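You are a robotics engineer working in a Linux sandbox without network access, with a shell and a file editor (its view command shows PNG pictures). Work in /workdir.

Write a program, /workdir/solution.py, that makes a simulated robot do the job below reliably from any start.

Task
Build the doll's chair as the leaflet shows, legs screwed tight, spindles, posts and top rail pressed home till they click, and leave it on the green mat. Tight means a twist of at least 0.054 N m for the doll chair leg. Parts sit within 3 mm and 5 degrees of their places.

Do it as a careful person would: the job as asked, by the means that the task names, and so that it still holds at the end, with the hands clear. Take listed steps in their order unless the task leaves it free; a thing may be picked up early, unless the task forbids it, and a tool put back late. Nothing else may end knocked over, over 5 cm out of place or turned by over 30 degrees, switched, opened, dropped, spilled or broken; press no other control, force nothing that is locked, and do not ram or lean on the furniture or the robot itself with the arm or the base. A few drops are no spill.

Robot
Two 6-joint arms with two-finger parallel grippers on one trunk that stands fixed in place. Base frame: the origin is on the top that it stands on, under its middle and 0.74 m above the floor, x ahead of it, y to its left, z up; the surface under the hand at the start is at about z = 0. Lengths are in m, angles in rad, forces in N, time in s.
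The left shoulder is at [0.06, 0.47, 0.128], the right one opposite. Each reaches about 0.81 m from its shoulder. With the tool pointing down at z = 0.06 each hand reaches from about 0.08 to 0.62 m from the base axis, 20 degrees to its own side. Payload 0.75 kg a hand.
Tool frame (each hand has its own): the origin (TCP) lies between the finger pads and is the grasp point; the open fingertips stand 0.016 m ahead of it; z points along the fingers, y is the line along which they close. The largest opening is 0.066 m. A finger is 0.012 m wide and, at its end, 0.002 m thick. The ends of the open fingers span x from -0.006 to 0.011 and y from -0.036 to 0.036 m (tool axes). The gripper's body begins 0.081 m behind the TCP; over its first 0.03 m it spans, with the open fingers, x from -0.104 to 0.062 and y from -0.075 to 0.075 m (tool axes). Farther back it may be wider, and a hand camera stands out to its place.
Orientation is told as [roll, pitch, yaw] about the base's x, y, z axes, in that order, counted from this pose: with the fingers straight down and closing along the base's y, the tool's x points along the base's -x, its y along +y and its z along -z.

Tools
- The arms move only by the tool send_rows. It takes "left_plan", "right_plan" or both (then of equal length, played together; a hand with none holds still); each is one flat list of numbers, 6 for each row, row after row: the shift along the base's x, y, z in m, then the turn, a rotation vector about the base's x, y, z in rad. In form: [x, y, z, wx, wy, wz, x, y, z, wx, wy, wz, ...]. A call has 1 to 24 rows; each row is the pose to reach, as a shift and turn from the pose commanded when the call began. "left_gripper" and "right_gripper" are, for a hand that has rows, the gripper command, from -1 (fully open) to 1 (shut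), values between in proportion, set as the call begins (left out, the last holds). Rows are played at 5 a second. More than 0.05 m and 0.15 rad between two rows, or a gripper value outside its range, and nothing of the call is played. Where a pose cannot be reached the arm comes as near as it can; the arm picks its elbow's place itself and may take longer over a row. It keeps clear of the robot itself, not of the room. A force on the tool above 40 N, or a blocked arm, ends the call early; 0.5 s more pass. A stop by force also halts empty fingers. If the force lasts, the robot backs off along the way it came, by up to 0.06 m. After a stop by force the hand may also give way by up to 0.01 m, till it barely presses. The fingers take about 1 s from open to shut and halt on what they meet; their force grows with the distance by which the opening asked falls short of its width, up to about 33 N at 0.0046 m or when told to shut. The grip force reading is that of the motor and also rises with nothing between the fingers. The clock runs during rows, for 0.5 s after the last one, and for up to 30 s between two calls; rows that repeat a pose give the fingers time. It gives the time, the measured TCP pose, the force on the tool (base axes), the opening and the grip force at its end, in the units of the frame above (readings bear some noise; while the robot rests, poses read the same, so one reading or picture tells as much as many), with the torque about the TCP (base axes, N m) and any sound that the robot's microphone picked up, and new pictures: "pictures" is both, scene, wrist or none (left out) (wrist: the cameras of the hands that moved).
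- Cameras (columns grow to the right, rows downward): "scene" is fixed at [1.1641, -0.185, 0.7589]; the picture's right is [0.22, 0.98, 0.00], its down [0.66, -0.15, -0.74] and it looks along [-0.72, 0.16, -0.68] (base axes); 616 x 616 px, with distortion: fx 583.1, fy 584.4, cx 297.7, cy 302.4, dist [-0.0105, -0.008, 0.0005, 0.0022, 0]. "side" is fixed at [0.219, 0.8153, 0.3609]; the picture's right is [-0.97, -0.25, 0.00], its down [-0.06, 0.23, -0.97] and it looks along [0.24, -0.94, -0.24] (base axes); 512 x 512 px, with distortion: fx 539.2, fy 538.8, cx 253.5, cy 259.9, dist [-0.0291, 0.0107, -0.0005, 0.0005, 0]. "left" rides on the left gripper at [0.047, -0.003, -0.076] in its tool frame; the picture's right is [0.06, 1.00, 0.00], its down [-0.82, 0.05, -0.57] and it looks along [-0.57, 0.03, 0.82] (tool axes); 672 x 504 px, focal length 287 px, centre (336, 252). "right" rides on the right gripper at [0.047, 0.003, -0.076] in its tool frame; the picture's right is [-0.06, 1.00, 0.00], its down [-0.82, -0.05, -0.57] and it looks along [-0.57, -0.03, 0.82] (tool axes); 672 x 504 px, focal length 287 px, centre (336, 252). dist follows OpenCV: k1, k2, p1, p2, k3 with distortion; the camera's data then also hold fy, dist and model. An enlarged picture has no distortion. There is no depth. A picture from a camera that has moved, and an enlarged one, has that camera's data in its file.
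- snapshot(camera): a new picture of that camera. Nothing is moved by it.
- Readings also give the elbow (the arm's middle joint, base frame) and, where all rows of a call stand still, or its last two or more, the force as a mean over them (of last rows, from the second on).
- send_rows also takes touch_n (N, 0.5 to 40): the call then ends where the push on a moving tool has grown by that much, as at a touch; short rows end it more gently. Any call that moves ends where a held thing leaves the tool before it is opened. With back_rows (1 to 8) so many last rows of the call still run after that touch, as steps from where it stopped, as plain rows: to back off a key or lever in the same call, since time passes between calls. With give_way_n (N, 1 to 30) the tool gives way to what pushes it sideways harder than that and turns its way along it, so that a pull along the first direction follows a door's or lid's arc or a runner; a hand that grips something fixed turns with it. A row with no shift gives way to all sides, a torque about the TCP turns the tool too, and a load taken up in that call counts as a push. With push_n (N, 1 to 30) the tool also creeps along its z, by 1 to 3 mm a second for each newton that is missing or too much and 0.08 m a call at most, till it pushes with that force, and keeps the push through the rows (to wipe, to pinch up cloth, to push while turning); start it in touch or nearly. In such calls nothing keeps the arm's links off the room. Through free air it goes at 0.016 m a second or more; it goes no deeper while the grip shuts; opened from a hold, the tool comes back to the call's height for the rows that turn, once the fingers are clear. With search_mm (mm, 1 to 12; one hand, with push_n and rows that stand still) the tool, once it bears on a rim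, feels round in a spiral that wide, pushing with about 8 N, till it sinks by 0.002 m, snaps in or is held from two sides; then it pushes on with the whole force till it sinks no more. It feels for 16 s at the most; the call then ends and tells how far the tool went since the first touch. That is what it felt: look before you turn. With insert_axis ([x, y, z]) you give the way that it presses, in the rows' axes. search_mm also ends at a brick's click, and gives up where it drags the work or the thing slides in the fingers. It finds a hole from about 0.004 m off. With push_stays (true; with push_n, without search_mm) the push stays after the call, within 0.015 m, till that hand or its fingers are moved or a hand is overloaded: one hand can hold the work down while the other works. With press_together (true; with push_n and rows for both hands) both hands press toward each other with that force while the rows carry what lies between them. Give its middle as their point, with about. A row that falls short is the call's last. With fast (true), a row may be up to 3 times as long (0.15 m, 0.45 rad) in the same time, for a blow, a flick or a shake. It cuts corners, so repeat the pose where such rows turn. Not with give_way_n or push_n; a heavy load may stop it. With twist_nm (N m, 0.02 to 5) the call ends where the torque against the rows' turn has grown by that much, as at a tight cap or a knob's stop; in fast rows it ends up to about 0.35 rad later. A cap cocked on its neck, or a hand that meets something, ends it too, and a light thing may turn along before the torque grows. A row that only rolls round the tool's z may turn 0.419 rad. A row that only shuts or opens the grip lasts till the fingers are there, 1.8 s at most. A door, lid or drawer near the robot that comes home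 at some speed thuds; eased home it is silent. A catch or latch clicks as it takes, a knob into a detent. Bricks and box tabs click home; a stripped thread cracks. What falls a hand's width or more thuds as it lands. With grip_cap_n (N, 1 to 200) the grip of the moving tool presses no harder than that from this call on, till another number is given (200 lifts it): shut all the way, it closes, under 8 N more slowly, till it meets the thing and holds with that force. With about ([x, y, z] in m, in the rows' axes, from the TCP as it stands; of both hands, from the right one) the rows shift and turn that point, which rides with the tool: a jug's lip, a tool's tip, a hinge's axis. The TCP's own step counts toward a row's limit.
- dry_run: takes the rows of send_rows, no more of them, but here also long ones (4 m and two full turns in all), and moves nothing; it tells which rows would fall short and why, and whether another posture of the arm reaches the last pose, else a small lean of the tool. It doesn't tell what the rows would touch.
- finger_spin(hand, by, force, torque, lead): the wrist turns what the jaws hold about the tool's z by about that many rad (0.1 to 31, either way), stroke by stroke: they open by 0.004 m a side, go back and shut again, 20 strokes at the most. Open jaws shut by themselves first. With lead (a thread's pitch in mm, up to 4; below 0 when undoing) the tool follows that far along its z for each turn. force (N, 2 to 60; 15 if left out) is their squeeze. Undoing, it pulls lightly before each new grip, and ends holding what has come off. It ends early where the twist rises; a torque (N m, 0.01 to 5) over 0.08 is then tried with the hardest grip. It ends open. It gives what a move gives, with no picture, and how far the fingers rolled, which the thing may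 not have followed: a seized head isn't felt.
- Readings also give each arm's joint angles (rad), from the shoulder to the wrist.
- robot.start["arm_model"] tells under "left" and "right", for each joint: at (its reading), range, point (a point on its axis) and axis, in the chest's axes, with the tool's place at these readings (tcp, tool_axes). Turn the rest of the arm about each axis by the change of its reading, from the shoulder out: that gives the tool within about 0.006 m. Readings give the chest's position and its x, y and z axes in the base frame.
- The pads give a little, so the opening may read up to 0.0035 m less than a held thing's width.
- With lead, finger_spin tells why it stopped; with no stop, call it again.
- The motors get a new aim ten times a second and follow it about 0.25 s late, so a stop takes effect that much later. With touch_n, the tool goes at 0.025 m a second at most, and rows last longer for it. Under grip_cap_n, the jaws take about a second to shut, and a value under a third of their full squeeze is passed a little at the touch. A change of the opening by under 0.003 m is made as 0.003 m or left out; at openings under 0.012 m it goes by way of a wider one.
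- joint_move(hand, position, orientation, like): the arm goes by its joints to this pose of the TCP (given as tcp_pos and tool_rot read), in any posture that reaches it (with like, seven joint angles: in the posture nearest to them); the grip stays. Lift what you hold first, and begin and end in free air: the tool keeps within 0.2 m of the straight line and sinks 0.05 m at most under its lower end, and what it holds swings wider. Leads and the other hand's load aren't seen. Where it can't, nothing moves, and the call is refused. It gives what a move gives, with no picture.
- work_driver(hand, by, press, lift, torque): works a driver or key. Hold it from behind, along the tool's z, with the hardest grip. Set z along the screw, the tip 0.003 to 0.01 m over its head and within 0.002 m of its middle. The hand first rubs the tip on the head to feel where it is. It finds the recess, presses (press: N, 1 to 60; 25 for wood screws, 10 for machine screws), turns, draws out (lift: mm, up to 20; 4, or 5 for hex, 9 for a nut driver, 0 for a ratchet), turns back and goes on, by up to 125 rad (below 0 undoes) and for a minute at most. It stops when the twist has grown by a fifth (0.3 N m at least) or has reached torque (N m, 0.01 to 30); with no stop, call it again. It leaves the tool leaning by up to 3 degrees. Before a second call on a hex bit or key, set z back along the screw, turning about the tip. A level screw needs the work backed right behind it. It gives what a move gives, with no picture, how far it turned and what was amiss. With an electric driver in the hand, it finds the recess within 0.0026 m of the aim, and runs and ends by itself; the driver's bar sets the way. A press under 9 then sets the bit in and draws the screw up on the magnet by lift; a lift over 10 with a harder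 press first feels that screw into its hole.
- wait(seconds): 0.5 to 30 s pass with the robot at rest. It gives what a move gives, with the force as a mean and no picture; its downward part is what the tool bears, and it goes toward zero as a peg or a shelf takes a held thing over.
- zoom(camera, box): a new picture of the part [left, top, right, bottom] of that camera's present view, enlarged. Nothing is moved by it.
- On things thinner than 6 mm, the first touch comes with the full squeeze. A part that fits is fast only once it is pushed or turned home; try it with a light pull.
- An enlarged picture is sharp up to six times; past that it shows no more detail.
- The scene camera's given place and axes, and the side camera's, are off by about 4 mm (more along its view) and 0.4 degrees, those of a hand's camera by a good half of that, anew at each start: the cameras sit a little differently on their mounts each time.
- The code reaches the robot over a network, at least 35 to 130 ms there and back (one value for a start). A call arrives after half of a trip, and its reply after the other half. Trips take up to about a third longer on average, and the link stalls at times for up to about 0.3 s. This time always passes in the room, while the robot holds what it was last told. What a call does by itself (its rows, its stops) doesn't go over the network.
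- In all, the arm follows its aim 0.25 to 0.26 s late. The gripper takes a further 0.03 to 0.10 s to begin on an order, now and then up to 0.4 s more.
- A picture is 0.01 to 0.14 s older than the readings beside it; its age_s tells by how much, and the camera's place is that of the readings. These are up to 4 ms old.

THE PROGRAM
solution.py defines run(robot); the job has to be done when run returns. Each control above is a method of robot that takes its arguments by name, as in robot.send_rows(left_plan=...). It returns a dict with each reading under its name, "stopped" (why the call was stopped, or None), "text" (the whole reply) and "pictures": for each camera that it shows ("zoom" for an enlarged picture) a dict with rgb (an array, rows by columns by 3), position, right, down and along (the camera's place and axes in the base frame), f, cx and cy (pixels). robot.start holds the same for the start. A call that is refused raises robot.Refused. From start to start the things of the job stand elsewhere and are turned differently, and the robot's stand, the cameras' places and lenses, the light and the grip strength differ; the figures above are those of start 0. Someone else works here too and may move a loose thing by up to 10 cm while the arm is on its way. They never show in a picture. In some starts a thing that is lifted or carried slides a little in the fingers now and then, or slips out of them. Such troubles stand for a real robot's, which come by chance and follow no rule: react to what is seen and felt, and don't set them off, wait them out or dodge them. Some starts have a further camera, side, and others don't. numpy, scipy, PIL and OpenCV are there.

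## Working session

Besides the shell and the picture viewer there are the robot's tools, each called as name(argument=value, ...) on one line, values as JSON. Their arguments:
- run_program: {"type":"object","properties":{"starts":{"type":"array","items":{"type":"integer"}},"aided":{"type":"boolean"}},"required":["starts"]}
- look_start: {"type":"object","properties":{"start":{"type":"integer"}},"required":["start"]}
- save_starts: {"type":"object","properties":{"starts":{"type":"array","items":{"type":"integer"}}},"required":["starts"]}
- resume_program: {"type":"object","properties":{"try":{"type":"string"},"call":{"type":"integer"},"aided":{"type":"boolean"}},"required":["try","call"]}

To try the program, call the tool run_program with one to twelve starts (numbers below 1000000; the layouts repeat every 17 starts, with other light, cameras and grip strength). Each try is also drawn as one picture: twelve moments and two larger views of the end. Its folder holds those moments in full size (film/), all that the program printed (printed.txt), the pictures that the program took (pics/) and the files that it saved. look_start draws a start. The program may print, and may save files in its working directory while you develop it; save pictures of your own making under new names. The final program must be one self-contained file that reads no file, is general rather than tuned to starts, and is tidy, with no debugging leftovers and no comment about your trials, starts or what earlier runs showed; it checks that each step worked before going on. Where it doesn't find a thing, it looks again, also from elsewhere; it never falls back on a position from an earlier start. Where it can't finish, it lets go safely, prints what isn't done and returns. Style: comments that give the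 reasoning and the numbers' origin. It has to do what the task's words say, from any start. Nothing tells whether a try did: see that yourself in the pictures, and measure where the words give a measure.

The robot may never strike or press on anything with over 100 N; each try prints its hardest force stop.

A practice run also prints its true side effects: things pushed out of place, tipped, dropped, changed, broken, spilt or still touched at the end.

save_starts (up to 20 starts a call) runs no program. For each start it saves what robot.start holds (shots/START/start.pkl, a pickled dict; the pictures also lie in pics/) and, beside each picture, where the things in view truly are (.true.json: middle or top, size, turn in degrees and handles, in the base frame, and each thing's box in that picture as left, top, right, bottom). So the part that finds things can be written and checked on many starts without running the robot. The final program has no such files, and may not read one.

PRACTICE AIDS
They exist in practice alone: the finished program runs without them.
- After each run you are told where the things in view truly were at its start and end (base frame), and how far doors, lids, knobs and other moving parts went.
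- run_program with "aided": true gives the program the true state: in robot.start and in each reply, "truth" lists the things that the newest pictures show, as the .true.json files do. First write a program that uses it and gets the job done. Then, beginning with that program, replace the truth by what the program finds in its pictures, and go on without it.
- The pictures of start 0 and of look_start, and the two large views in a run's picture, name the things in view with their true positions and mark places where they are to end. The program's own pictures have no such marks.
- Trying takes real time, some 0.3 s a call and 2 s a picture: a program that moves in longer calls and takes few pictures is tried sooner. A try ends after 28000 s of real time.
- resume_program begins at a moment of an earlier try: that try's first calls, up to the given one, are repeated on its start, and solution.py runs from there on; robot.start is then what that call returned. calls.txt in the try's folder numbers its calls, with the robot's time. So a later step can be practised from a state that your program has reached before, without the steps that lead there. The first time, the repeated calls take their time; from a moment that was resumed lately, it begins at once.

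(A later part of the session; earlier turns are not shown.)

```bash
cd /workdir && cat src/i_cell.py src/j_skills.py
```

```text
# ---------------------------------------------------------------- the work cell

PARKED = np.array([0, -0.3, 1.7, 0, 1.2, 0])


class Cell:
    """The arms, the cameras and what is known about the things on the table."""

    def __init__(self, robot):
        self.robot, self.parts, self.fixtures = robot, [], []
        self.left, self.right = Arm(self, "left"), Arm(self, "right")
        self.scene = FixedCamera(robot.start, "scene")
        self.survey = Survey([self.left, self.right, self.scene])
        self.draw = np.random.default_rng(1)
        self.seat = self.mat = None
        self.clicks = 0

    def call(self, name, **arguments):
        reply = getattr(self.robot, name)(**arguments)
        self.left.read(reply)
        self.right.read(reply)
        self.clicks += any(sound in str(reply.get("heard")) for sound in ("snap", "click"))
        return reply

    def other(self, arm):
        return self.left if arm is self.right else self.right

    def things(self, arm, but=()):
        """What the arm must keep off, apart from the other arm."""
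        return self.fixtures + [part.obstacle() for part in self.parts if not part.rides_with(arm) and part not in but]

    def obstacles(self, arm, but=()):
        return self.things(arm, but) + [balls(self.other(arm).balls())]

    def blockers(self, but=()):
        """Balls of all that may hide the parts named from a camera."""
        arms = [np.column_stack(arm.body(arm.q, np.vstack([PALM, finger_balls(arm.opening)]))) for arm in (self.left, self.right)]
        return np.vstack(arms + [part.balls() for part in self.parts if part not in but])

    def look(self, owner, points=None, margin=0.01):
        """A new picture, enlarged on the points if there are any."""
        if points is None:
            return Picture(self.call("snapshot", camera=owner.name)["pictures"][owner.name], owner)
        view, points = owner.lens.placed(owner.camera()), np.reshape(points, (-1, 3))
        pixels = view.project(points)
        low, high = np.clip([pixels.min(0), pixels.max(0)], 0, view.size)
        share = np.max((high - low + 2 * margin / abs(view.pixel(points.mean(0)))) / view.size)
        span = view.size * np.clip(share, 1 / 6, 0.95)  # sharp up to six times
        corner = np.clip((low + high - span) / 2, 0, view.size - span)
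        box = [int(round(v)) for v in (*corner, *(corner + span))]
        return Picture(self.call("zoom", camera=owner.name, box=box)["pictures"]["zoom"], owner)

    def travel(self, arm, q, margin=0.03, **options):
        if q is None:
            raise Trouble(f"the {arm.name} arm cannot reach that far")
        arm.follow(arm.spaced(arm.route(arm.q, q, self.obstacles(arm), margin)), **options)

    def park(self, arm):
        self.travel(arm, PARKED)

    def viewpoints(self, arm, points, ranges, dips, count, obstacles):
        """Random free postures whose camera has the points in its picture, clear of its own fingers,
        from a range of distances and of angles below the level."""
        middle, hand, found = points.mean(0), arm.hand_balls, []
        fingers = finger_balls(arm.opening) + [0, 0, 0, 0.003]
        for _ in range(60 * count):
            axes = tool_axes(heading(middle - arm.shoulder) + self.draw.uniform(-1.2, 1.2),
                             self.draw.uniform(max(1.1 - dips[1], 0), 1.7 - dips[0]), self.draw.uniform(-3, 3))
            sight = axes @ unit([self.draw.uniform(-0.6, -0.15), self.draw.uniform(-0.25, 0.25), 1])
            T = pose(middle - sight * self.draw.uniform(*ranges) - axes @ arm.mount[:3, 3], axes)
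            q = arm.posture(T) if dips[0] < np.arcsin(-sight[2]) < dips[1] else None
            if q is None or q[4] < 0.35 or abs(q[3]) > 1.6:
                continue
            view = arm.lens.placed(T @ arm.mount)
            if (view.inside(view.project(points), 20).all() and in_sight(arm.mount[:3, 3], apply(inv(T), points), fingers).all()
                    and arm.clearance(q, obstacles, hand) > 0.04):
                found.append(q)
                if len(found) == count:
                    break
        return found

    def calibrate(self, arm, count=10):
        """Look at the inserts from postures that differ as much as they can."""
        choice = self.viewpoints(arm, apply(self.seat.T, INSERTS), (0.2, 0.36), (0.55, 1.6), 80, self.obstacles(arm))
        chosen = [min(choice, key=lambda q: abs(q[5]) + abs(q[3]))]
        while len(chosen) < count:
            chosen.append(max(choice, key=lambda q: min(norm((q - c) * [3, 3, 2, 1.5, 1.5, 0.5]) for c in chosen)))
        seen = 0
        for q in sorted(chosen, key=lambda q: q[5]):
            self.travel(arm, q, 0.04)
            inserts = apply(self.seat.T, INSERTS)
            picture = self.look(arm, inserts, 0.025 if seen else 0.05)
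            found = find_discs(picture, pose(inserts.mean(0)), 0.14, INSERT_RADIUS)
            mine, theirs = pair_up(inserts, found, 0.045, 0.015)
            if len(mine) >= 3:
                seen += 1
                self.survey.add(picture, INSERTS[mine], picture.project(found[theirs]))
                if seen in (1, 3):
                    self.survey.solve(6)
                    self.seat.T = upturned_seat(*self.survey.places[-1])
        self.survey.solve(20)
        self.seat.T = upturned_seat(*self.survey.places[-1])
        return seen

    def watch(self, arm, points, but, busy):
        """Bring the arm's camera to where it sees the points past all but the parts named, and is clear
        of the balls busy. Best is a near view at a right angle to the scene camera's."""
        middle, obstacles = points.mean(0), self.obstacles(arm) + [balls(busy)]
        worker = self.other(arm)
        blockers = np.vstack([busy[:len(worker.body(worker.q, PALM)[1])]] + [part.balls() for part in self.parts if part not in but])
        across = unit(middle - self.scene.camera()[:3, 3])

        def worth(q):
            eye = arm.camera(q)[:3, 3]
            return (3 * in_sight(eye, points, blockers + [0, 0, 0, 0.003]).mean() - abs(unit(middle - eye) @ across)
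                    - 2 * norm(middle - eye) - 0.12 * norm(q - arm.q))

        choice = self.viewpoints(arm, points, (0.2, 0.38), (0.2, 0.9), 40, obstacles)
        if not choice:
            raise Trouble(f"the {arm.name} camera finds no view")
        self.travel(arm, max(choice, key=worth))

    def fit(self, parts, T, free, pictures):
        """The pose near T of the first of the parts, with the others riding on it, and its quality."""
        back, blockers = inv(parts[0].T), self.blockers(parts)
        shape = [(apply(back @ part.T, corners), tone) for part in parts for corners, tone in part.shape]
        for picture in pictures:
            picture.blockers = blockers
        return fit_shape(shape, T, free, pictures)

    @property
    def work(self):
        """The seat and all that has been fitted to it."""
        return [self.seat] + [part for part in self.parts if part.parent is self.seat]

    def place_work(self, pictures, about=None):
        """Find the work's place on the table anew by its outline, and finer by its open holes. It may
        have swung round a point."""
        seat, best = self.seat, (0.0,)
        for spread, swing in [(0.003, 0), (0.008, 0)] + [(0.008, a) for a in (0.2, -0.2, 0.4, -0.4, 0.6, 0.8)]:
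            T = turned(seat.T, EZ * swing, seat.T[:3, 3] if about is None else about)
            T, quality = self.fit(self.work, T, freedoms(T, [EX * spread, EY * spread], [EZ * 10 * spread]), pictures)
            best = max(best, (quality.mean(), T), key=lambda b: b[0])
            if best[0] > 0.5:
                break
        self.note("work", mm(difference(best[-1], seat.T)), round(best[0], 2), swing)
        if best[0] < 0.38:
            return False
        T = best[1]
        if abs(T[2, 2]) < 0.9:
            seat.T = T
            return True
        marks, radius = (HOLES, HOLE_RADIUS) if T[2, 2] > 0 else (INSERTS, INSERT_RADIUS)
        marks, slopes, misses = apply(T, marks), [np.eye(3) * [0.2, 0.2, 0.02]], [np.zeros(3)]
        for picture in pictures:
            weight = 1 / np.hypot(1, picture.pixel(marks[0]) / 0.0004)
            for disc in find_discs(picture, pose(marks.mean(0)), 0.1, radius):
                mark = min(marks, key=lambda m: norm(m - disc))
                if norm(mark - disc) < 0.003:
                    slopes.append(weight * np.c_[np.eye(2), np.cross(EZ, mark - T[:3, 3])[:2]])
                    misses.append(weight * (disc - mark)[:2])
        x, y, yaw = np.linalg.lstsq(np.vstack(slopes), np.concatenate(misses), rcond=None)[0]
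        self.note("discs", len(slopes) - 1, mm([x, y, yaw]))
        seat.T = stepped(T, np.array([x, y, 0, 0, 0, yaw]))
        return True

    def place_held(self, arm, part, pictures, spread=1.0):
        """Find how a part sits in the fingers: it can slide along the pads and swing about their normal."""
        x, y, z = arm.T[:3, :3].T * spread
        T, quality = self.fit([part], part.T, freedoms(part.T, [x * 0.003, y * 0.001 / spread, z * 0.003],
                                              [x * 0.015, y * 0.06, z * 0.015], arm.T[:3, 3]), pictures)
        self.note("held", mm(difference(T, part.T)), quality.round(2))
        if np.sort(quality)[-2] < 0.3:
            return False
        part.T = T
        return True


# ---------------------------------------------------------------- handling

BACK = pose([0, 0, -0.05])  # a grip is approached and left along the fingers
HOVER = 0.035
FLANK = np.array([0.0115, 0, 0.002])  # on the lower side of the shut fingers, which is level at a tilt of 1.3


def spin(angle):
    return pose(axes=rot(EZ * angle))


def rod_grip(height, tilt, depth=0.0):
    """Tool pose in a rod's frame; the rod passes at that height, depth ahead of the TCP."""
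    axes = tool_axes(0, tilt)
    return pose(EZ * height - axes[:, 2] * depth, axes)


class Hands(Cell):
    """Skills that need one arm to work and the other to watch or hold."""

    def best_spin(self, arm, part, T, grip, obstacles, play):
        """Rating and tool pose of the best way to have a grip on a part at T, with that play of the fingers."""
        options = [T @ spin(angle) @ grip for angle in part.spins]
        ratings = [arm.rate([G @ BACK, G, shifted(G, EZ * HOVER)], obstacles, part.width + play) for G in options]
        return max(ratings), options[int(np.argmax(ratings))]

    def plan_grip(self, arm, parts, goal, grips):
        """Rating, part and tool pose of the best way to take one of some like parts so that it can be put
        at the goal. Grips are tool poses in the part's frame, each with its merit."""
        best = (0.0, None, None)
        for grip, merit in sorted(grips, key=lambda g: -g[1]):
            if merit <= best[0]:
                break
            place, _ = self.best_spin(arm, parts[0], goal, grip, self.things(arm, parts[:1]), 0.004)
            for part in parts:
                if place * merit > best[0]:
                    pick, G = self.best_spin(arm, part, part.T, grip, self.things(arm, [part]), 0.02)
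                    best = max(best, (min(pick, place) * merit, part, G), key=lambda b: b[0])
        return best

    def pick(self, arm, part, G, force):
        """Take a part in the tool pose G, after a last look from close by."""
        grip = inv(part.T) @ G
        self.travel(arm, arm.posture(G @ BACK), **arm.jaws(part.width + 0.02))
        pictures = [self.look(owner, part.corners(), 0.025) for owner in (arm, self.scene)]
        T, quality = self.fit([part], part.T, freedoms(part.T, [EX * 0.006, EY * 0.006, EZ * 0.001], [EX * 0.005, EY * 0.005, EZ * 0.05]), pictures)
        self.note("pick", mm(difference(T, part.T)), quality.round(2))
        self.keep("pick", pictures, [part], T)
        if quality.mean() < 0.4:
            raise Trouble(f"the {part.name} is not where it was")
        part.T = T
        arm.glide(T @ grip, 0.008)
        arm.settle(T @ grip, tolerance=0.001, tries=4)
        arm.relax()
        arm.grip(0, force, 6)
        self.note("opening", arm.opening)
        if abs(arm.opening - part.width) > 0.004:
            raise Trouble(f"the fingers missed the {part.name}")
        part.attach(arm)
        arm.glide(shifted(arm.T, EZ * HOVER), 0.006)

    def carried_to(self, arm, part, T):
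        """The tool pose that puts a held part at T with the least turn."""
        now = part.T
        turn = between(now[:3, 2], T[:3, 2]) if isinstance(part, Rod) else difference(T, now)[3:]
        return shifted(turned(arm.T, turn, now[:3, 3]), T[:3, 3] - now[:3, 3])

    def bring(self, arm, part, T):
        """The posture that holds a part just above a pose."""
        rating, G = self.best_spin(arm, part, T, inv(part.local), self.things(arm), 0.004)
        if rating <= 0:
            raise Trouble(f"no room for the hand with the {part.name}")
        return arm.posture(shifted(G, EZ * HOVER))

    def offer(self, arm, part, mouth):
        """Hold a part over its place (mouth: its pose in the seat's frame as it first touches) and
        measure both with the scene camera and the other hand's."""
        T = self.seat.T @ mouth
        q = self.bring(arm, part, T)
        points = np.vstack([T[:3, 3], apply(shifted(T, EZ * HOVER), part.beads[::3, :3])])
        self.watch(self.other(arm), points, [part, self.seat], arm.balls(q))
        self.travel(arm, q)
        arm.settle(arm.forward(q), tolerance=0.002, tries=2)
        self.inspect(arm, part)

    def lay(self, arm, part, T):
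        """Put a held part down."""
        self.travel(arm, self.bring(arm, part, T), 0.02)
        self.place_held(arm, part, [self.look(owner, part.corners()) for owner in (self.scene, arm)])
        G = self.carried_to(arm, part, T)
        arm.glide(shifted(G, EZ * 0.008))
        arm.settle(shifted(G, EZ * 0.005), tolerance=0.002, tries=2)
        arm.glide(shifted(G, -EZ * 0.002), 0.002, free=False)
        part.parent, part.local = None, T
        self.release(arm, part, 0.02)

    def inspect(self, arm, part):
        both = np.vstack([part.corners(), self.seat.corners()])
        pictures = [self.look(owner, both) for owner in (self.scene, self.other(arm))]
        if not self.place_work(pictures):
            raise Trouble("the seat is not where it was")
        pictures.append(self.look(arm, part.corners()))
        found = any(self.place_held(arm, part, pictures, spread) for spread in (1, 4))
        self.keep("inspect", pictures, [part] + self.work)
        if not found:
            raise Trouble(f"the {part.name} is not in the fingers")

    def enter(self, arm, rod, mouth, depth):
        """Lower a held rod until its tip has sunk that far into its hole."""
        for _ in range(3):
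            T = self.seat.T @ mouth
            G, tip = self.carried_to(arm, rod, T), rod.local[:3, 3]
            arm.glide(shifted(G, EZ * 0.008))
            arm.settle(shifted(G, EZ * 0.008), tip, 0.001, 3)
            miss = arm.settle(shifted(G, EZ * 0.003), tip)
            arm.glide(shifted(G, -EZ * (depth + 0.003)), 0.002, free=False)
            sunk = T[2, 3] - rod.T[2, 3]
            self.note("enter", mm([miss, sunk]), mm(rod.T[:3, 3] - T[:3, 3]))
            if sunk > depth - 0.002:
                self.inspect(arm, rod)
                off = apply(inv(self.seat.T @ mouth), rod.T[:3, 3])
                self.note("entered", mm(off))
                if norm(off[:2]) < 0.003 and off[2] < 0.0024 - depth:
                    return
            arm.glide(shifted(G, EZ * 0.02))
            self.inspect(arm, rod)
        raise Trouble(f"the {rod.name} does not go into its hole")

    def release(self, arm, part, play, back=BACK):
        """Open the fingers by some play and draw them off."""
        arm.grip(arm.opening + play)
        arm.glide(arm.T @ back, 0.007)

    def plan_hold(self, arm, spots, busy):
        """Rating, spot and tool pose of the best way to press on the seat with the fingertips, at one of
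        some spots with their merit, keeping clear of the balls busy."""
        obstacles, best = self.things(arm, [self.seat]) + [balls(busy)], (0.0, None, None)
        for spot, merit in sorted(spots, key=lambda s: -s[1]):
            for aside in (0, 0.3, -0.3, 0.6, -0.6, 0.9, -0.9):
                for tilt, roll in itertools.product((0.4, 0.6, 0.8, 1.0), (0, np.pi)):
                    worth = merit * (1 - 0.1 * abs(aside))
                    axes = tool_axes(heading(spot - arm.shoulder) + aside, tilt, roll)
                    G = pose(spot - axes @ [-0.006 if roll else 0.008, 0, FINGERTIP], axes)  # the tip's lowest corner
                    if worth > best[0]:
                        best = max(best, (worth * arm.rate([shifted(G, EZ * 0.03), G], obstacles, 0.014), spot, G), key=lambda b: b[0])
        return best

    def hold_down(self, arm, spots, busy, force):
        rating, spot, G = self.plan_hold(arm, spots, busy)
        if G is None:
            raise Trouble("no room to hold the seat")
        self.note("hold", round(rating, 2), mm(spot))
        self.travel(arm, arm.posture(shifted(G, EZ * 0.03)), 0.02, **arm.jaws(0.014))
        arm.glide(shifted(G, EZ * 0.008))
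        arm.settle(shifted(G, EZ * 0.004), tolerance=0.002, tries=3)
        arm.glide(G, 0.002, free=False)
        arm.command([arm.aim + share * arm.lean(spot, -EZ * force) for share in (0.3, 0.6, 1)])
        self.note("held down", mm(difference(arm.T, G)[:3]))
        if arm.T[2, 3] < G[2, 3] - 0.005:
            raise Trouble("the fingertips missed the seat")

    def let_up(self, arm):
        arm.glide(shifted(arm.T, EZ * 0.03), 0.008)

    def push(self, arm, G, point, most):
        """Push down on a point with a force that grows up to the most, or till something clicks, and keep
        the hand from drifting aside from G. Gives how far below G it got."""
        q, trim, clicks = arm.inverse(G, arm.q), np.zeros(6), self.clicks
        rest = q - arm.lag(q, arm.way)
        for force in np.arange(3, most + 1, 3):
            arm.command([rest + trim + arm.lean(point, -EZ * force)])
            miss = difference(G, arm.T)
            self.note("push", force, mm(miss), arm.force)
            # At a reading of 40 N the robot would stop by itself and lose its aim.
            if self.clicks > clicks or miss[2] > 0.012 or norm(arm.force) > 33:
                break
            trim += 0.6 * np.linalg.solve(arm.jacobian(arm.q, arm.T[:3, 3]), miss * [1, 1, 0, 1, 1, 1])
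        arm.command([rest + share * (arm.aim - rest) for share in (0.66, 0.33, 0)])
        arm.relax()
        return miss[2]

    def press_top(self, arm, part, top, travel):
        """Press a part home with the flank of the shut fingers; a grip slides on it at 22 N. Its top is at
        that point and has that far to go. Tells whether it went."""
        obstacles, options = self.things(arm, [part]), []
        for tilt, angle in itertools.product((1.2, 1.3), ROUND):
            axes = tool_axes(heading(arm.T[:3, 2]) + angle, tilt)
            G = pose(top - axes @ FLANK, axes)
            rating = min(arm.rate([shifted(G, EZ * 0.015), G], obstacles, 0.0), 0.5) * (1 - 0.2 * abs(wrap(angle)))
            options.append((rating, G))
        rating, G = max(options, key=lambda option: option[0])
        if rating <= 0:
            raise Trouble(f"no room to press the {part.name}")
        self.travel(arm, arm.posture(shifted(G, EZ * 0.015)), 0.01, **arm.jaws(0))
        arm.settle(shifted(G, EZ * 0.004), FLANK, 0.001, 4)
        arm.glide(G, 0.002, free=False)
        clicks = self.clicks
        sunk = self.push(arm, G, top, 48)
        self.note("pressed", round(rating, 2), mm(sunk), self.clicks - clicks, self.true(part))
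        arm.glide(shifted(G, EZ * 0.025))
        return self.clicks > clicks or abs(sunk - travel - 0.0005) < 0.002
```

```bash
cd /workdir && cat src/j_work.py src/k_job.py
```

```text
# ---------------------------------------------------------------- moving the work

LEG_GRIP = 0.106  # above the stud's tip
STOOL_HEIGHT = SEAT_SIZE[2] + Leg.length - Leg.shank
WIDE_BACK = pose([0, 0, -0.07])
Move = collections.namedtuple("Move", "rating arm grip part path")  # the grip is a tool pose in the seat's frame


class Mover(Hands):
    """Carries the seat with all that is fitted to it. It is lifted: sliding it round takes more twist
    than a grip on a leg can give."""

    def leg_grips(self):
        """The fingers close along the line to the seat's middle, so that its weight bears on the pads and
        not on their friction."""
        return [(leg.local @ spin(heading(inv(leg.local)[:3, 3]) + angle) @ rod_grip(LEG_GRIP, tilt), leg, 1 - abs(tilt))
                for tilt in (0, 0.3, -0.3) for leg in self.work if isinstance(leg, Leg) for angle in (np.pi / 2, -np.pi / 2)]

    def edge_grips(self):
        """The fingers lie 45 mm deep on the seat's faces, half way between two legs."""
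        grips, seat = [], block(np.eye(4), SEAT_SIZE)
        for side, slant, face in itertools.product(range(4), np.radians(np.arange(-40, 41, 10)), (EZ, -EZ)):
            out = level(side * np.pi / 2 + slant)
            grip = pose(level(side * np.pi / 2) * SEAT_SIZE / 2 - 0.03 * out, np.c_[np.cross(out, face), face, -out])
            if np.min(seat(apply(grip, PALM[:, :3])) - PALM[:, 3]) > 0.005:
                grips.append((grip, self.seat, 1 - 0.2 * abs(slant)))
        return grips

    def hops(self, goal, around):
        """Paths of the seat, 25 mm clear of the mat, to over a goal, each with a rating of its room."""
        start, back = self.seat.T, inv(self.seat.T)
        load = np.vstack([part.balls(back @ part.T) for part in self.work])
        step = difference(goal, start)
        for whole_turn in (0, 2 * np.pi)[:1 + (norm(step[3:]) > 2.5)]:
            path, room = [], 1.0
            for share in np.linspace(0, 1, 13):
                T = stepped(start, share * (step - whole_turn * np.r_[0, 0, 0, unit(step[3:])]))
                path.append(shifted(T, EZ * max(MAT_TOP + 0.025 - np.min(apply(T, load[:, :3])[:, 2] - load[:, 3]), 0)))
                room = min(room, *((distance(apply(path[-1], load[:, :3])) - load[:, 3]).min() / 0.02 for distance in around))
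            yield path + [goal], room

    def plan_move(self, arms, grips, goals, least=0.0):
        """The best way to bring the seat to one of the goals (poses with their merit), or None."""
        best, hops = None, {}
        for arm in arms:
            around = self.things(arm, self.work)
            for grip, part, firm in grips:
                G, opening = self.seat.T @ grip, part.width + 0.028
                first = arm.rate([G @ WIDE_BACK, G], self.things(arm, [part]), opening)
                for index, (goal, worth) in sorted(enumerate(goals), key=lambda g: -g[1][1]):
                    merit = firm * worth
                    if first * merit <= least:
                        break
                    ends = min(first, arm.rate([goal @ grip, goal @ grip @ WIDE_BACK], around, opening))
                    if ends * merit <= least:
                        continue
                    hops[index] = hops.get(index) or list(self.hops(goal, around))
                    for path, room in hops[index]:
                        rating = merit * min(ends, room, arm.rate([G] + [T @ grip for T in path], around, part.width))
                        if rating > least:
                            least, best = rating, Move(rating, arm, grip, part, path)
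        return best

    def stand_by(self, move):
        """Bring the other arm to watch while one makes a move."""
        back = inv(self.seat.T)
        work = [part.balls(T @ back @ part.T) for part in self.work for T in move.path]
        hand = [move.arm.balls(move.arm.posture(T @ move.grip)) for T in move.path[::-1] + [self.seat.T]]
        self.watch(self.other(move.arm), apply(move.path[-1], INSERTS), self.work, np.vstack(hand + work))

    def look_at_work(self):
        """Pictures of the work from the scene camera and from the hands that have it in view."""
        corners = np.vstack([part.corners() for part in self.work])
        arms = [arm for arm in (self.left, self.right) if arm.lens.inside(arm.lens.placed(arm.camera()).project(corners)).mean() > 0.5]
        pictures = [self.look(owner, corners, 0.03) for owner in [self.scene] + arms]
        self.keep("work", pictures, self.work)
        return pictures

    def take_work(self, move):
        arm, seat = move.arm, self.seat
        self.travel(arm, arm.posture(seat.T @ move.grip @ WIDE_BACK), 0.02, **arm.jaws(move.part.width + 0.028))
        pictures = self.look_at_work()
        if seat.parent is None:
            found = self.place_work(pictures)
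        else:
            T, quality = self.fit(self.work, seat.T, freedoms(seat.T, np.eye(3) * 0.005, np.eye(3) * 0.04), pictures)
            self.note("aloft", mm(difference(T, seat.T)), quality.round(2), self.true(seat))
            seat.T, found = T, quality.mean() > 0.38
            self.keep("aloft", pictures, self.work)
        if not found:
            raise Trouble("the seat is not where it was")
        arm.glide(seat.T @ move.grip, 0.008)
        arm.settle(seat.T @ move.grip, tolerance=0.001, tries=4)
        arm.relax()
        arm.grip(0, 200, 6)
        self.note("taken", arm.opening, mm(difference(arm.T, seat.T @ move.grip)))
        if abs(arm.opening - move.part.width) > 0.004:
            raise Trouble(f"the fingers missed the {move.part.name}")
        seat.attach(arm)
        arm.unloaded = arm.bias.copy()

    def leave_work(self, move):
        move.arm.bias = move.arm.unloaded  # what it has learnt since is the sag under the load
        move.arm.relax()
        self.release(move.arm, move.part, 0.028, WIDE_BACK)

    def carry_work(self, move):
        arm, grip = move.arm, inv(self.seat.local)
        arm.glide(move.path[0] @ grip, 0.004)
        arm.glide([T @ grip for T in move.path[1:-1]], 0.012)
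        self.note("carried", arm.opening, mm(difference(arm.T, move.path[-2] @ grip)), mm(self.seat.T[:3, 3]), self.true(self.seat))
        if abs(arm.opening - move.part.width) > 0.004:
            raise Trouble("the work slipped out of the fingers")

    def set_down(self, move):
        arm, seat = move.arm, self.seat
        arm.glide(shifted(move.path[-1] @ inv(seat.local), -EZ * 0.002), 0.003, free=False)
        seat.parent, seat.local = None, move.path[-1]
        self.leave_work(move)
        if not self.place_work(self.look_at_work(), arm.T[:3, 3]):
            raise Trouble("the seat is not where it should be")


# ---------------------------------------------------------------- the job

LEG_GRIPS = [(rod_grip(height, tilt, depth), merit - 0.1 * tilt) for tilt in np.arange(0.4, 1.35, 0.15)
             for height, depth, merit in ((0.114, 0.002, 1), (0.122, 0.007, 0.7))]  # the second reaches farther


def leg_place(insert, depth):
    """Pose of a leg in the seat's frame with its stud that deep in an insert."""
    return pose(insert + EZ * depth, FLIPPED)


class Job(Mover):

    def over_leg(self, arm, T):
        """Posture for a grip from straight above on a leg at T, the wrist rolled back, or None."""
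        return arm.posture(pose(apply(T, EZ * LEG_GRIP), tool_axes(heading(T[:3, 3] - arm.shoulder), roll=-2.4)))

    def fit_leg(self, leg, insert):
        arm = self.right
        mouth = leg_place(insert, 0)
        _, _, G = self.plan_grip(arm, [leg], self.seat.T @ mouth, LEG_GRIPS)
        self.pick(arm, leg, G, 25)
        self.offer(arm, leg, mouth)
        self.enter(arm, leg, mouth, 0.004)
        leg.parent, leg.local = self.seat, leg_place(insert, 0.004)
        self.release(arm, leg, 0.016)

    def screw(self, leg, insert):
        arm, helper = self.right, self.left
        G = arm.forward(self.over_leg(arm, leg.T))
        self.travel(arm, arm.posture(shifted(G, EZ * 0.05)), 0.02, **arm.jaws(0.036))
        sweep = np.vstack([np.column_stack(arm.body(np.r_[arm.posture(G)[:5], roll], arm.hand_balls)) for roll in np.linspace(-2.9, 2.9, 14)])
        spots = [(spot, min(norm(spot - leg.T[:3, 3]) / 0.1, 1)) for spot in apply(self.seat.T, THUMB_SPOTS)]
        self.hold_down(helper, spots, sweep, 10)
        pictures = [self.look(owner, self.seat.corners(), 0.03) for owner in (self.scene, arm)]
        self.place_work(pictures)
        self.keep("screw", pictures, self.work)
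        G = arm.forward(self.over_leg(arm, leg.T))
        arm.glide(G, 0.008)
        self.wind(arm, G[:3, 3])
        self.note("wound", mm(difference(arm.T, G)[:3]), self.true(leg))
        leg.local = leg_place(insert, leg.shank)
        arm.grip(0.034)
        self.let_up(helper)
        arm.glide(arm.T @ BACK, 0.01)

    def wind(self, arm, spot):
        """Turn a leg in, with the TCP at that spot, until it resists. Held with 18 N it slips at about
        0.2 N m, which is well over what is asked and spares the thread. The seat shifts a little as the
        leg turns; shut fingers tell where it is along one line, so each grip is at right angles to the
        last."""
        def felt():
            return spot + arm.T[:3, 1] * ((arm.T[:3, 3] - spot) @ arm.T[:3, 1])

        resisted = False
        for _ in range(12):
            arm.settle(pose(spot, rot(between(arm.T[:3, 2], -EZ)) @ arm.T[:3, :3]), tolerance=0.001, tries=4)
            arm.relax()
            arm.grip(0, 18, 6)
            width, spot = arm.opening, felt()
            if abs(width - Leg.width) > 0.005:
                raise Trouble("the leg is not between the fingers")
            if resisted:
                twists = []
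                for _ in range(4):
                    arm.roll(0.035)
                    twists.append(-arm.twist)
                self.note("prove", np.round(twists, 2), arm.opening)
                if np.mean(twists[1:]) > 0.12:  # the joint's own friction reads as 0.03 N m
                    return
            resisted, log = False, []
            while not resisted and arm.aim[5] < 2.3:
                arm.roll(0.39)
                resisted = -arm.twist > 0.11 or arm.opening < width - 0.0015
                log.append(-arm.twist)
            spot = felt()
            self.note("wind", np.round(log, 2), width, arm.opening, mm(arm.T[:3, 3]), mm(spot))
            arm.grip(0.034, rows=3)
            arm.roll(-np.pi * next(half for half in (1.5, 0.5, -0.5) if arm.aim[5] - half * np.pi > -2.85))
        raise Trouble("the leg does not get tight")

    def draw_tray(self):
        """The leaflet stands under the right upper arm, which comes down on it when it stretches for the
        farthest leg. So the tray is taken by its rim and drawn 3 cm nearer, well within what may be."""
        arm, tray, options = self.right, self.tray, []
        pull = -0.034 * level(heading(tray.T[:3, 3] - arm.shoulder))
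        rim = tray.half - tray.width / 2
        spots = [(x, rim[1], 0) for x in np.arange(0.03, 0.1, 0.01)] + [(rim[0], y, np.pi / 2) for y in np.arange(0.075, 0.12, 0.01)]
        for x, y, angle in spots:
            for half_turn in (0, np.pi):
                G = tray.T @ pose([x, y, tray.floor + 0.003 + FINGERTIP], tool_axes(angle + half_turn))
                lever = abs(np.cross(G[:3, 3] - tray.T[:3, 3], unit(pull))[2])  # would swing the tray
                rating = min(arm.rate([G @ BACK, G], self.things(arm, [tray]), 0.026),
                             arm.rate([G, shifted(G, pull)], self.fixtures, 0.026))
                options.append((rating * (1 - 6 * lever), G))
        rating, G = max(options, key=lambda option: option[0])
        self.note("tray", round(rating, 2), mm(apply(inv(tray.T), G[:3, 3])))
        if rating <= 0:
            raise Trouble("no grip on the tray")
        self.travel(arm, arm.posture(G @ BACK), 0.02, **arm.jaws(0.026))
        arm.glide(shifted(G, EZ * 0.012))
        arm.settle(shifted(G, EZ * 0.006), tolerance=0.002, tries=3)
        arm.glide(shifted(G, -EZ * 0.005), 0.002, free=False)  # till a fingertip rests on the tray's floor
        arm.relax()
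        arm.grip(0, 20, 6)
        if abs(arm.opening - tray.width) > 0.003:
            raise Trouble("the fingers missed the tray's rim")
        self.note("rim", arm.opening, mm(difference(arm.T, G)[:3]))
        before = arm.T[:3, 3]
        arm.glide(shifted(G, pull), 0.003, free=False)
        tray.T = shifted(tray.T, (arm.T[:3, 3] - before) * [1, 1, 0])
        self.note("drawn", mm(arm.T[:3, 3] - before), self.true(tray))
        self.release(arm, tray, 0.012)

    def ease(self, T, insert):
        """From 1 down to 0 as an insert of a seat at T turns away from the right shoulder. Farther round,
        a hand that points straight down cannot reach it, or the left hand finds no room beside it."""
        off = heading(T[:3, :3] @ insert) - heading(self.right.shoulder - T[:3, 3]) - 0.1
        return float(np.clip(1 - (wrap(off) / 1.15) ** 2, 0.01, 1))

    def loose(self, kind, arm):
        """Parts of a kind that are not fitted yet, the nearest to the arm first."""
        found = [part for part in self.parts if isinstance(part, kind) and part.parent is not self.seat]
        return sorted(found, key=lambda part: norm(part.T[:3, 3] - arm.shoulder))

    def fit_legs(self):
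        arm, free = self.right, list(INSERTS)
        far = self.loose(Leg, arm)[-1]
        if max(self.best_spin(arm, far, far.T, grip, self.fixtures, 0.014)[0] * merit for grip, merit in LEG_GRIPS) < 0.3:
            self.draw_tray()
        while free:
            def best(T):
                return max(self.ease(T, insert) for insert in free)
            for _ in range(3):
                if len(free) < 4 and best(self.seat.T) < 0.6:
                    self.turn_seat(best)
            insert = free.pop(int(np.argmax([self.ease(self.seat.T, insert) for insert in free])))
            leg = self.loose(Leg, arm)[0]
            self.fit_leg(leg, insert)
            self.screw(leg, insert)

    def turn_seat(self, merit):
        """Turn the upturned seat to a pose of greater merit."""
        poses = [(upturned_seat(*self.mat[:2, 3], heading(self.seat.T[:3, 0]) + turn), turn) for turn in wrap(ROUND)]
        move = self.plan_move([self.right], self.leg_grips(), [(T, merit(T) * (1 - 0.03 * abs(turn))) for T, turn in poses])
        if move is None:
            raise Trouble("no way to turn the seat")
        self.stand_by(move)
        self.take_work(move)
        self.carry_work(move)
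        self.set_down(move)

    def standing(self):
        """Poses in which the chair may stand, with their merit. The left hand reaches all the holes only
        if the back faces it and is as near as the mat allows."""
        towards = heading(self.left.shoulder - self.mat[:3, 3])
        place = np.r_[self.mat[:2, 3], MAT_TOP + STOOL_HEIGHT - SEAT_SIZE[2] / 2] + 0.025 * level(towards)
        return [(pose(place, rot(EZ * (towards - np.pi / 2 + off))), 1 - 2 * abs(off)) for off in (0, 0.13, -0.13)]

    def plan_rolls(self):
        """Poses in which the right hand can hold the upturned stool out, each with the left hand's move
        from there to a standing pose; the best last."""
        seat, now, rolls = self.seat, self.seat.T, []
        nearer = -level(heading(self.mat[:3, 3] - self.right.shoulder))
        for yaw, shift, height in itertools.product(ROUND, (0.06, 0.02), (0.13, 0.1)):
            seat.T = T = shifted(upturned_seat(*self.mat[:2, 3], yaw), nearer * shift + EZ * height)
            least = 0.7 * max([roll.rating for _, roll in rolls], default=0)
            if self.plan_move([self.right], self.leg_grips(), [(T, 1)], 0.4):
                roll = self.plan_move([self.left], self.edge_grips(), self.standing(), least)
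                rolls += [(T, roll)] if roll else []
        seat.T = now
        return sorted(rolls, key=lambda r: r[1].rating)

    def stand_up(self):
        """No one grip can turn the stool over, as the hand would end inside the table. So the right hand
        holds it up by a leg, and the left takes it by the seat's edge and rolls it over."""
        rolls = self.plan_rolls()
        for _ in range(3 if rolls else 0):
            wanted, top = rolls[-1]
            lifts = ((self.plan_move([self.right], self.leg_grips(), [(T, 1)], 0.3), roll)
                     for T, roll in rolls[::-1] if roll.rating > 0.7 * top.rating)
            lift, roll = next((pair for pair in lifts if pair[0]), (None, None))
            self.note("flip", round(top.rating, 2), lift and (round(lift.rating, 2), round(roll.rating, 2)))
            if lift:
                break
            self.turn_seat(lambda T: 0.51 + 0.49 * T[:3, 0] @ wanted[:3, 0])
        else:
            raise Trouble("no way to turn the stool over")
        self.stand_by(lift)
        self.take_work(lift)
        self.carry_work(lift)
        self.take_work(roll)
        self.leave_work(lift)
        self.park(self.right)
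        self.carry_work(roll)
        self.set_down(roll)

    def steady(self, arm, busy):
        """Hold the seat's front down: the holes lie behind the rear legs, so a push on them tips the chair."""
        spots = [(apply(self.seat.T, spot), 1 - 4 * norm(spot[:2] - [0, -0.04])) for spot in FRONT_SPOTS]
        self.hold_down(arm, spots, busy, 8)

    def fit_upright(self, kind, hole):
        arm, helper, mouth = self.left, self.right, pose(hole)
        home, started = pose(hole - EZ * kind.shank), pose(hole - EZ * 0.004)
        _, rod, G = self.plan_grip(arm, self.loose(kind, arm), self.seat.T @ home, UPRIGHT_GRIPS)
        self.pick(arm, rod, G, 200)
        self.offer(arm, rod, mouth)
        self.enter(arm, rod, mouth, 0.0)
        self.steady(helper, arm.balls())
        G = self.carried_to(arm, rod, self.seat.T @ started)
        self.note("started", mm(self.push(arm, G, G[:3, 3], 12)))
        rod.parent, rod.local = self.seat, started
        self.release(arm, rod, 0.005, inv(arm.T) @ shifted(arm.T, EZ * 0.045))
        if not self.press_top(arm, rod, rod.ends[1], kind.shank - 0.004):
            raise Trouble(f"the {rod.name} does not click home")
        rod.local = home
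        self.let_up(helper)

    def restage(self, arm, part, goal, grips, places):
        """Lay a part at the one of some places from which it can best be taken to its goal."""
        now, best = part.T, (0.0,)
        for T in places:
            part.T = T
            room = min((distance(part.balls()[:, :3] + EZ * 0.004) - part.beads[:, 3]).min() for distance in self.things(arm, [part]))
            second = room > 0.002 and self.plan_grip(arm, [part], goal, grips)[0]
            part.T = now
            if second > best[0]:
                first, _, G = self.plan_grip(arm, [part], T, grips)
                best = max(best, (min(first, second), T, G), key=lambda b: b[0])
        self.note("restage", best[0])
        if len(best) == 1:
            raise Trouble(f"no grip on the {part.name}")
        self.pick(arm, part, best[2], 200)
        self.lay(arm, part, best[1])

    def fit_rail(self):
        arm, rail = self.right, self.loose(Rail, self.right)[0]
        home = pose(HOLES[3] + EZ * (0.108 + Rail.height / 2))
        mouth = shifted(home, EZ * 0.007)
        rating, _, G = self.plan_grip(arm, [rail], self.seat.T @ home, RAIL_GRIPS)
        if rating < 0.3:
            places = [self.tray.T @ pose([x, 0.092, self.tray.floor + Rail.height / 2]) @ spin(angle) @ pose([0, 0.012, 0])
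                      for x in (-0.02, 0, 0.02) for angle in (0, np.pi)]
            self.restage(arm, rail, self.seat.T @ home, RAIL_GRIPS, places)
            rating, _, G = self.plan_grip(arm, [rail], self.seat.T @ home, RAIL_GRIPS)
        self.note("rail", rating)
        self.pick(arm, rail, G, 200)
        self.offer(arm, rail, mouth)
        self.enter(arm, rail, mouth, 0.002)
        self.note(self.true(rail))
        G = self.carried_to(arm, rail, self.seat.T @ shifted(home, EZ * 0.003))
        self.note("started", mm(self.push(arm, G, G[:3, 3], 15)), self.true(rail))
        rail.attach(self.seat)
        self.release(arm, rail, 0.016)
        self.note(self.true(rail))
        self.keep("rail", self.look_at_work(), [rail])
        self.press_top(arm, rail, apply(rail.T, EZ * Rail.height / 2), 0.003)
        self.note(self.true(rail), self.true(self.seat))


def rail_grip(angle, tilt, roll):
    """Tool pose in the rail's frame, leaning along it. The part of the fingers that lies on the rail has
    its middle at that angle of the arc."""
    return pose(on_arc(angle) + level(-angle) * 0.012 * tilt ** 3 + EZ * 0.013, tool_axes(-angle, tilt, roll))


RAIL_GRIPS = [(rail_grip(angle, tilt, roll), 1 - abs(angle) - 0.3 * abs(tilt))
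              for angle in (0, -0.2, 0.2) for tilt in np.arange(-0.75, 0.8, 0.15) for roll in (0, np.pi)]
UPRIGHT_GRIPS = [(rod_grip(0.104, tilt, 0.005) @ spin(roll), merit) for tilt, merit in ((1.45, 1), (1.3, 0.99), (1.15, 0.98), (1.0, 0.97)) for roll in (0,)]
FRONT_SPOTS = np.array([(x, y, 0.011) for x in (-0.04, 0, 0.04) for y in (-0.04, -0.02)])
THUMB_SPOTS = np.array([(x, y, -0.011) for x, y in ((0, -0.055), (0.028, -0.055), (-0.028, -0.055), (0, 0.055), (0.022, 0.055), (-0.022, 0.055),
                                                    (0.066, 0), (-0.066, 0), (0.066, -0.015), (-0.066, -0.015), (0, 0))])
```

```bash
cd /workdir && cat devtools.py build.py e2.py e3.py; ls runs | tail -15; df -h /workdir | tail -1; nproc; free -g
```

```text
import pickle, time, numpy as np
import lib
from lib import *
np.set_printoptions(legacy='1.25',suppress=True,linewidth=200)
class Rec:
    """robot wrapper that logs every call"""
    def __init__(s,robot,log=False):
        s.r=robot; s.start=robot.start; s.Refused=robot.Refused; s.log=log
        s.f=open('log.pkl','wb'); pickle.dump(('start',{},robot.start,0),s.f); s.n=0; s.truth=robot.start.get('truth'); s.t=robot.start['t']
    def __getattr__(s,name):
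        def f(**k):
            t=time.time(); s.n+=1
            r=getattr(s.r,name)(**k)
            if r.get('truth'): s.truth=r['truth']
            s.t=r.get('t',s.t)
            x=[l for l in r['text'].split('\n') if l and not l.startswith(('left','right','chest','t:','stops so far','pic','zoom','truth'))]
            if name in('zoom','snapshot'): x=[l for l in x if 'heard' in l]
            if x: print('   >>',s.n,name,x,file=LOG,flush=True)
            pickle.dump((name,k,{a:b for a,b in r.items() if a!='pictures' or s.log},time.time()-t),s.f); s.f.flush()
            return r
        return f
class _Log:
    f=None
    def write(s,t):
        s.f=s.f or open('notes.txt','w'); s.f.write(t)
    def flush(s): s.f.flush()
LOG=_Log()
def readlog(d):
    import glob
    f=open(glob.glob(f'/workdir/runs/{d}/log.pkl')[0],'rb'); L=[]
    while True:
        try: L.append(pickle.load(f))
        except EOFError: return L
def truth_pose(t):
    R=rot(EZ*np.radians(t['yaw']))
    if t.get('tilt',0)>90: R=R@rot(EX*np.pi)
    return pose(t.get('centre',t.get('top')),R)
def leaflet_obst(c,yaw):
    T=pose([c[0],c[1],0],rot(EZ*np.radians(yaw)))  # front is -y
    a=np.arctan2(0.261,0.142)
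    return [block(T@pose([0,-0.024,0.1335],rot(EX*a)),[0.42,0.297,0.002]),block(T@pose([0,0.03,0.06]),[0.42,0.13,0.12])]
def truth_fixtures(truth):
    O=[lambda p:p[...,2], capsule([0,0,0],[0,0,1.1],0.045)]
    for t in named(truth,'leaflet'): O+=leaflet_obst(t['centre'],t['yaw'])
    return O
def truth_parts(cell,truth):
    cell.truth0=truth; cell.fixtures=truth_fixtures(truth)
    cell.seat=Seat(truth_pose(named(truth,'seat')[0])); cell.parts=[cell.seat]; cell.mat=truth_pose(named(truth,'mat')[0])
    for n,K in (('chair leg',Leg),('thin',Spindle),('post',Post)):
        cell.parts+=[K(pose(np.array(t['centre'])-EZ*K.length/2)) for t in named(truth,n)]
    cell.parts+=[Rail(truth_pose(t)@pose([0,0.0115,0])) for t in named(truth,'rail')]
    legs=named(truth,'chair leg'); g=pose(np.mean([l['centre'] for l in legs],0)*[1,1,0],truth_pose(dict(legs[0],tilt=0))[:3,:3])
    cell.tray=Tray(g@pose([0,.048,0]))
    for p in cell.parts:
        if p.name in('leg','rail'): p.attach(cell.tray)
    cell.parts.append(cell.tray)
def guarded(f):
    def run(robot):
        import traceback
        try: f(Rec(robot))
        except Exception as e: print('FAIL',repr(e)[:200],[f'{t.name}:{t.lineno}' for t in traceback.extract_tb(e.__traceback__)[1:]])
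    return run
def save_state(cell,name):
    r,f=cell.robot,cell.fixtures; cell.robot=cell.fixtures=None
    if len(cell.survey.sightings)>0 and name!='cal': cell.survey.sightings=[]
    pickle.dump(cell,open(name+'.pkl','wb')); cell.robot,cell.fixtures=r,f
    print('state',name,'after call',r.n,'t',r.t)
def load_state(path,robot):
    cell=pickle.load(open('/workdir/runs/'+path+'.pkl','rb')); cell.robot=robot; cell.clicks=0; cell.fixtures=truth_fixtures(cell.truth0)
    cell.left.read(robot.start); cell.right.read(robot.start); return cell
def mm(v): return np.round(np.asarray(v)*1e3,1).tolist()
def named(T,n): return [t for t in T if n in t['name']]
def stash(p,name):
    p=copy.copy(p); p.rgb=p.rgb.astype(np.uint8); p.owner=None; p.__dict__.pop('shade',0); pickle.dump(p,open(name+'.pic','wb'))
def unstash(path):
    p=pickle.load(open('/workdir/runs/'+path+'.pic','rb')); p.rgb=p.rgb.astype(np.float32); p.blockers=getattr(p,'blockers',np.zeros((0,4))); return p
def overlay(p,shape,T,col=(255,0,255),im=None):
    im=p.rgb[...,::-1].astype(np.uint8).copy() if im is None else im
    pts,_,_=outline(p,[(apply(T,c),t) for c,t in shape],p.blockers)
    for u in p.project(pts): cv2.circle(im,(int(round(u[0]*16)),int(round(u[1]*16))),16,col,-1,cv2.LINE_AA,4)
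    return im
def row(ims):
    h=max(i.shape[0] for i in ims); return np.hstack([np.pad(i,((0,h-i.shape[0]),(0,0),(0,0))) for i in ims])
def _note(s,*a): print(f'[{s.robot.n} {s.robot.t:.0f}s]',*a,file=LOG,flush=True)
def _keep(s,tag,pictures,parts=(),T=None):
    ims=[]
    for p in pictures:
        im=p.rgb[...,::-1].astype(np.uint8).copy(); q=copy.copy(p); q.blockers=np.zeros((0,4))
        for k,part in enumerate(parts): overlay(q,part.shape,T if T is not None and k==0 else part.T,(255,0,255) if k==0 else (0,255,0),im)
        ims.append(im)
    cv2.imwrite(f'k{s.robot.n:04d}_{tag}.jpg',row(ims),[cv2.IMWRITE_JPEG_QUALITY,88])
def _true(s,part):
    """truth entry nearest to the part (needs an aided run)"""
    if not s.robot.truth: return None
    s.look(s.scene)
    key={'leg':'chair leg','spindle':'thin'}.get(part.name,part.name); c=part.corners() if part.shape else part.T[None,:3,3]; c=(c.min(0)+c.max(0))/2
    t=min(named(s.robot.truth,key),key=lambda t:norm(t['centre']-c),default=None)
    return t and (t['centre'],t['yaw'],t.get('tilt'),t['foot_top_z'])
Cell.note=_note; Cell.keep=_keep; Cell.true=_true; lib.mm=mm
def begin(robot):
    cell=Job(robot); truth_parts(cell,robot.start['truth']); cell.survey.places.append(flat_place(cell.seat.T))
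    L,R=cell.left,cell.right
    for a in (L,R): a.swing(a.inverse(shifted(a.T,[0,0,0.02]),a.q))
    for a in (L,R): cell.park(a)
    ins=apply(cell.seat.T,INSERTS); p=cell.look(cell.scene,ins,0.03)
    f=find_discs(p,pose(ins.mean(0)),0.14,INSERT_RADIUS); i,j=pair_up(ins,f,0.03,0.01)
    cell.survey.add(p,INSERTS[i],p.project(f[j])); T0=cell.seat.T
    for a in (L,R):
        n=cell.calibrate(a); cell.note(a.name,n)
        if a is L: cell.park(a)
    cell.note('rms',[round(float(np.sqrt(np.mean(m**2))),1) for m in cell.survey.misses()],'seat',mm(flat_place(cell.seat.T)-flat_place(T0)))
    cell.survey.sightings=[]
    return cell
LEAF={1:([0.15,-0.25],135),6:([0.19,-0.29],140)}
class Fake:
    def __init__(s,n):
        import glob,json
        s.start=pickle.load(open(f'/workdir/shots/{n}/start.pkl','rb')); s.n=s.t=0; T=[]
        for f in sorted(glob.glob(f'/workdir/shots/{n}/pics/*.true.json')):
            for t in json.load(open(f))['things']:
                if not any(t['name']==u['name'] and t.get('centre')==u.get('centre') for u in T): T.append(t)
        s.truth=T
def fake_cell(n):
    r=Fake(n); c=Job(r); truth_parts(c,r.truth); c.left.q=c.right.q=PARKED; return c
SHOTS=(0,1,2,3,5,6,8,10,12,13,14,15,16)
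def fake_stool(n,yaw=None):
    c=fake_cell(n)
    for leg,i in zip(c.loose(Leg,c.right),INSERTS): leg.parent,leg.local=c.seat,leg_place(i,leg.shank)
    if yaw is not None: c.seat.T=upturned_seat(*c.mat[:2,3],yaw)
    return c
import sys,glob
files=sorted(glob.glob('/workdir/src/[a-y]_*.py'))
extra=sys.argv[1:]
txt=''.join(open(f).read() for f in files+extra)
open('/workdir/solution.py','w').write(txt)
open('/workdir/lib.py','w').write(''.join(open(f).read() for f in files))
import sys; sys.path.insert(0,'/workdir')
from devtools import *
@guarded
def run(robot):
    cell=begin(robot); R=cell.right; save_state(cell,'cal')
    cell.fit_legs(); cell.note(cell.true(cell.seat)); save_state(cell,'legs')
    cell.stand_up(); cell.note(mm(cell.seat.T[:3,3]),cell.true(cell.seat)); save_state(cell,'up')
import sys; sys.path.insert(0,'/workdir')
from devtools import *
@guarded
def run(robot):
    cell=load_state('032_start3/rods',robot)
    cell.fit_rail()
022_start3
023_start10
023_start3
024_start10
024_start3
025_start10
025_start3
026_start10
027_start10
028_start3
029_start3
030_start3
031_start3
032_start3
033_start3
/dev/vda        252G  2.1G   80G   3% /
2
               total        used        free      shared  buff/cache   available
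Mem:               3           0           3           0           0           3
Swap:              0           0           0
```

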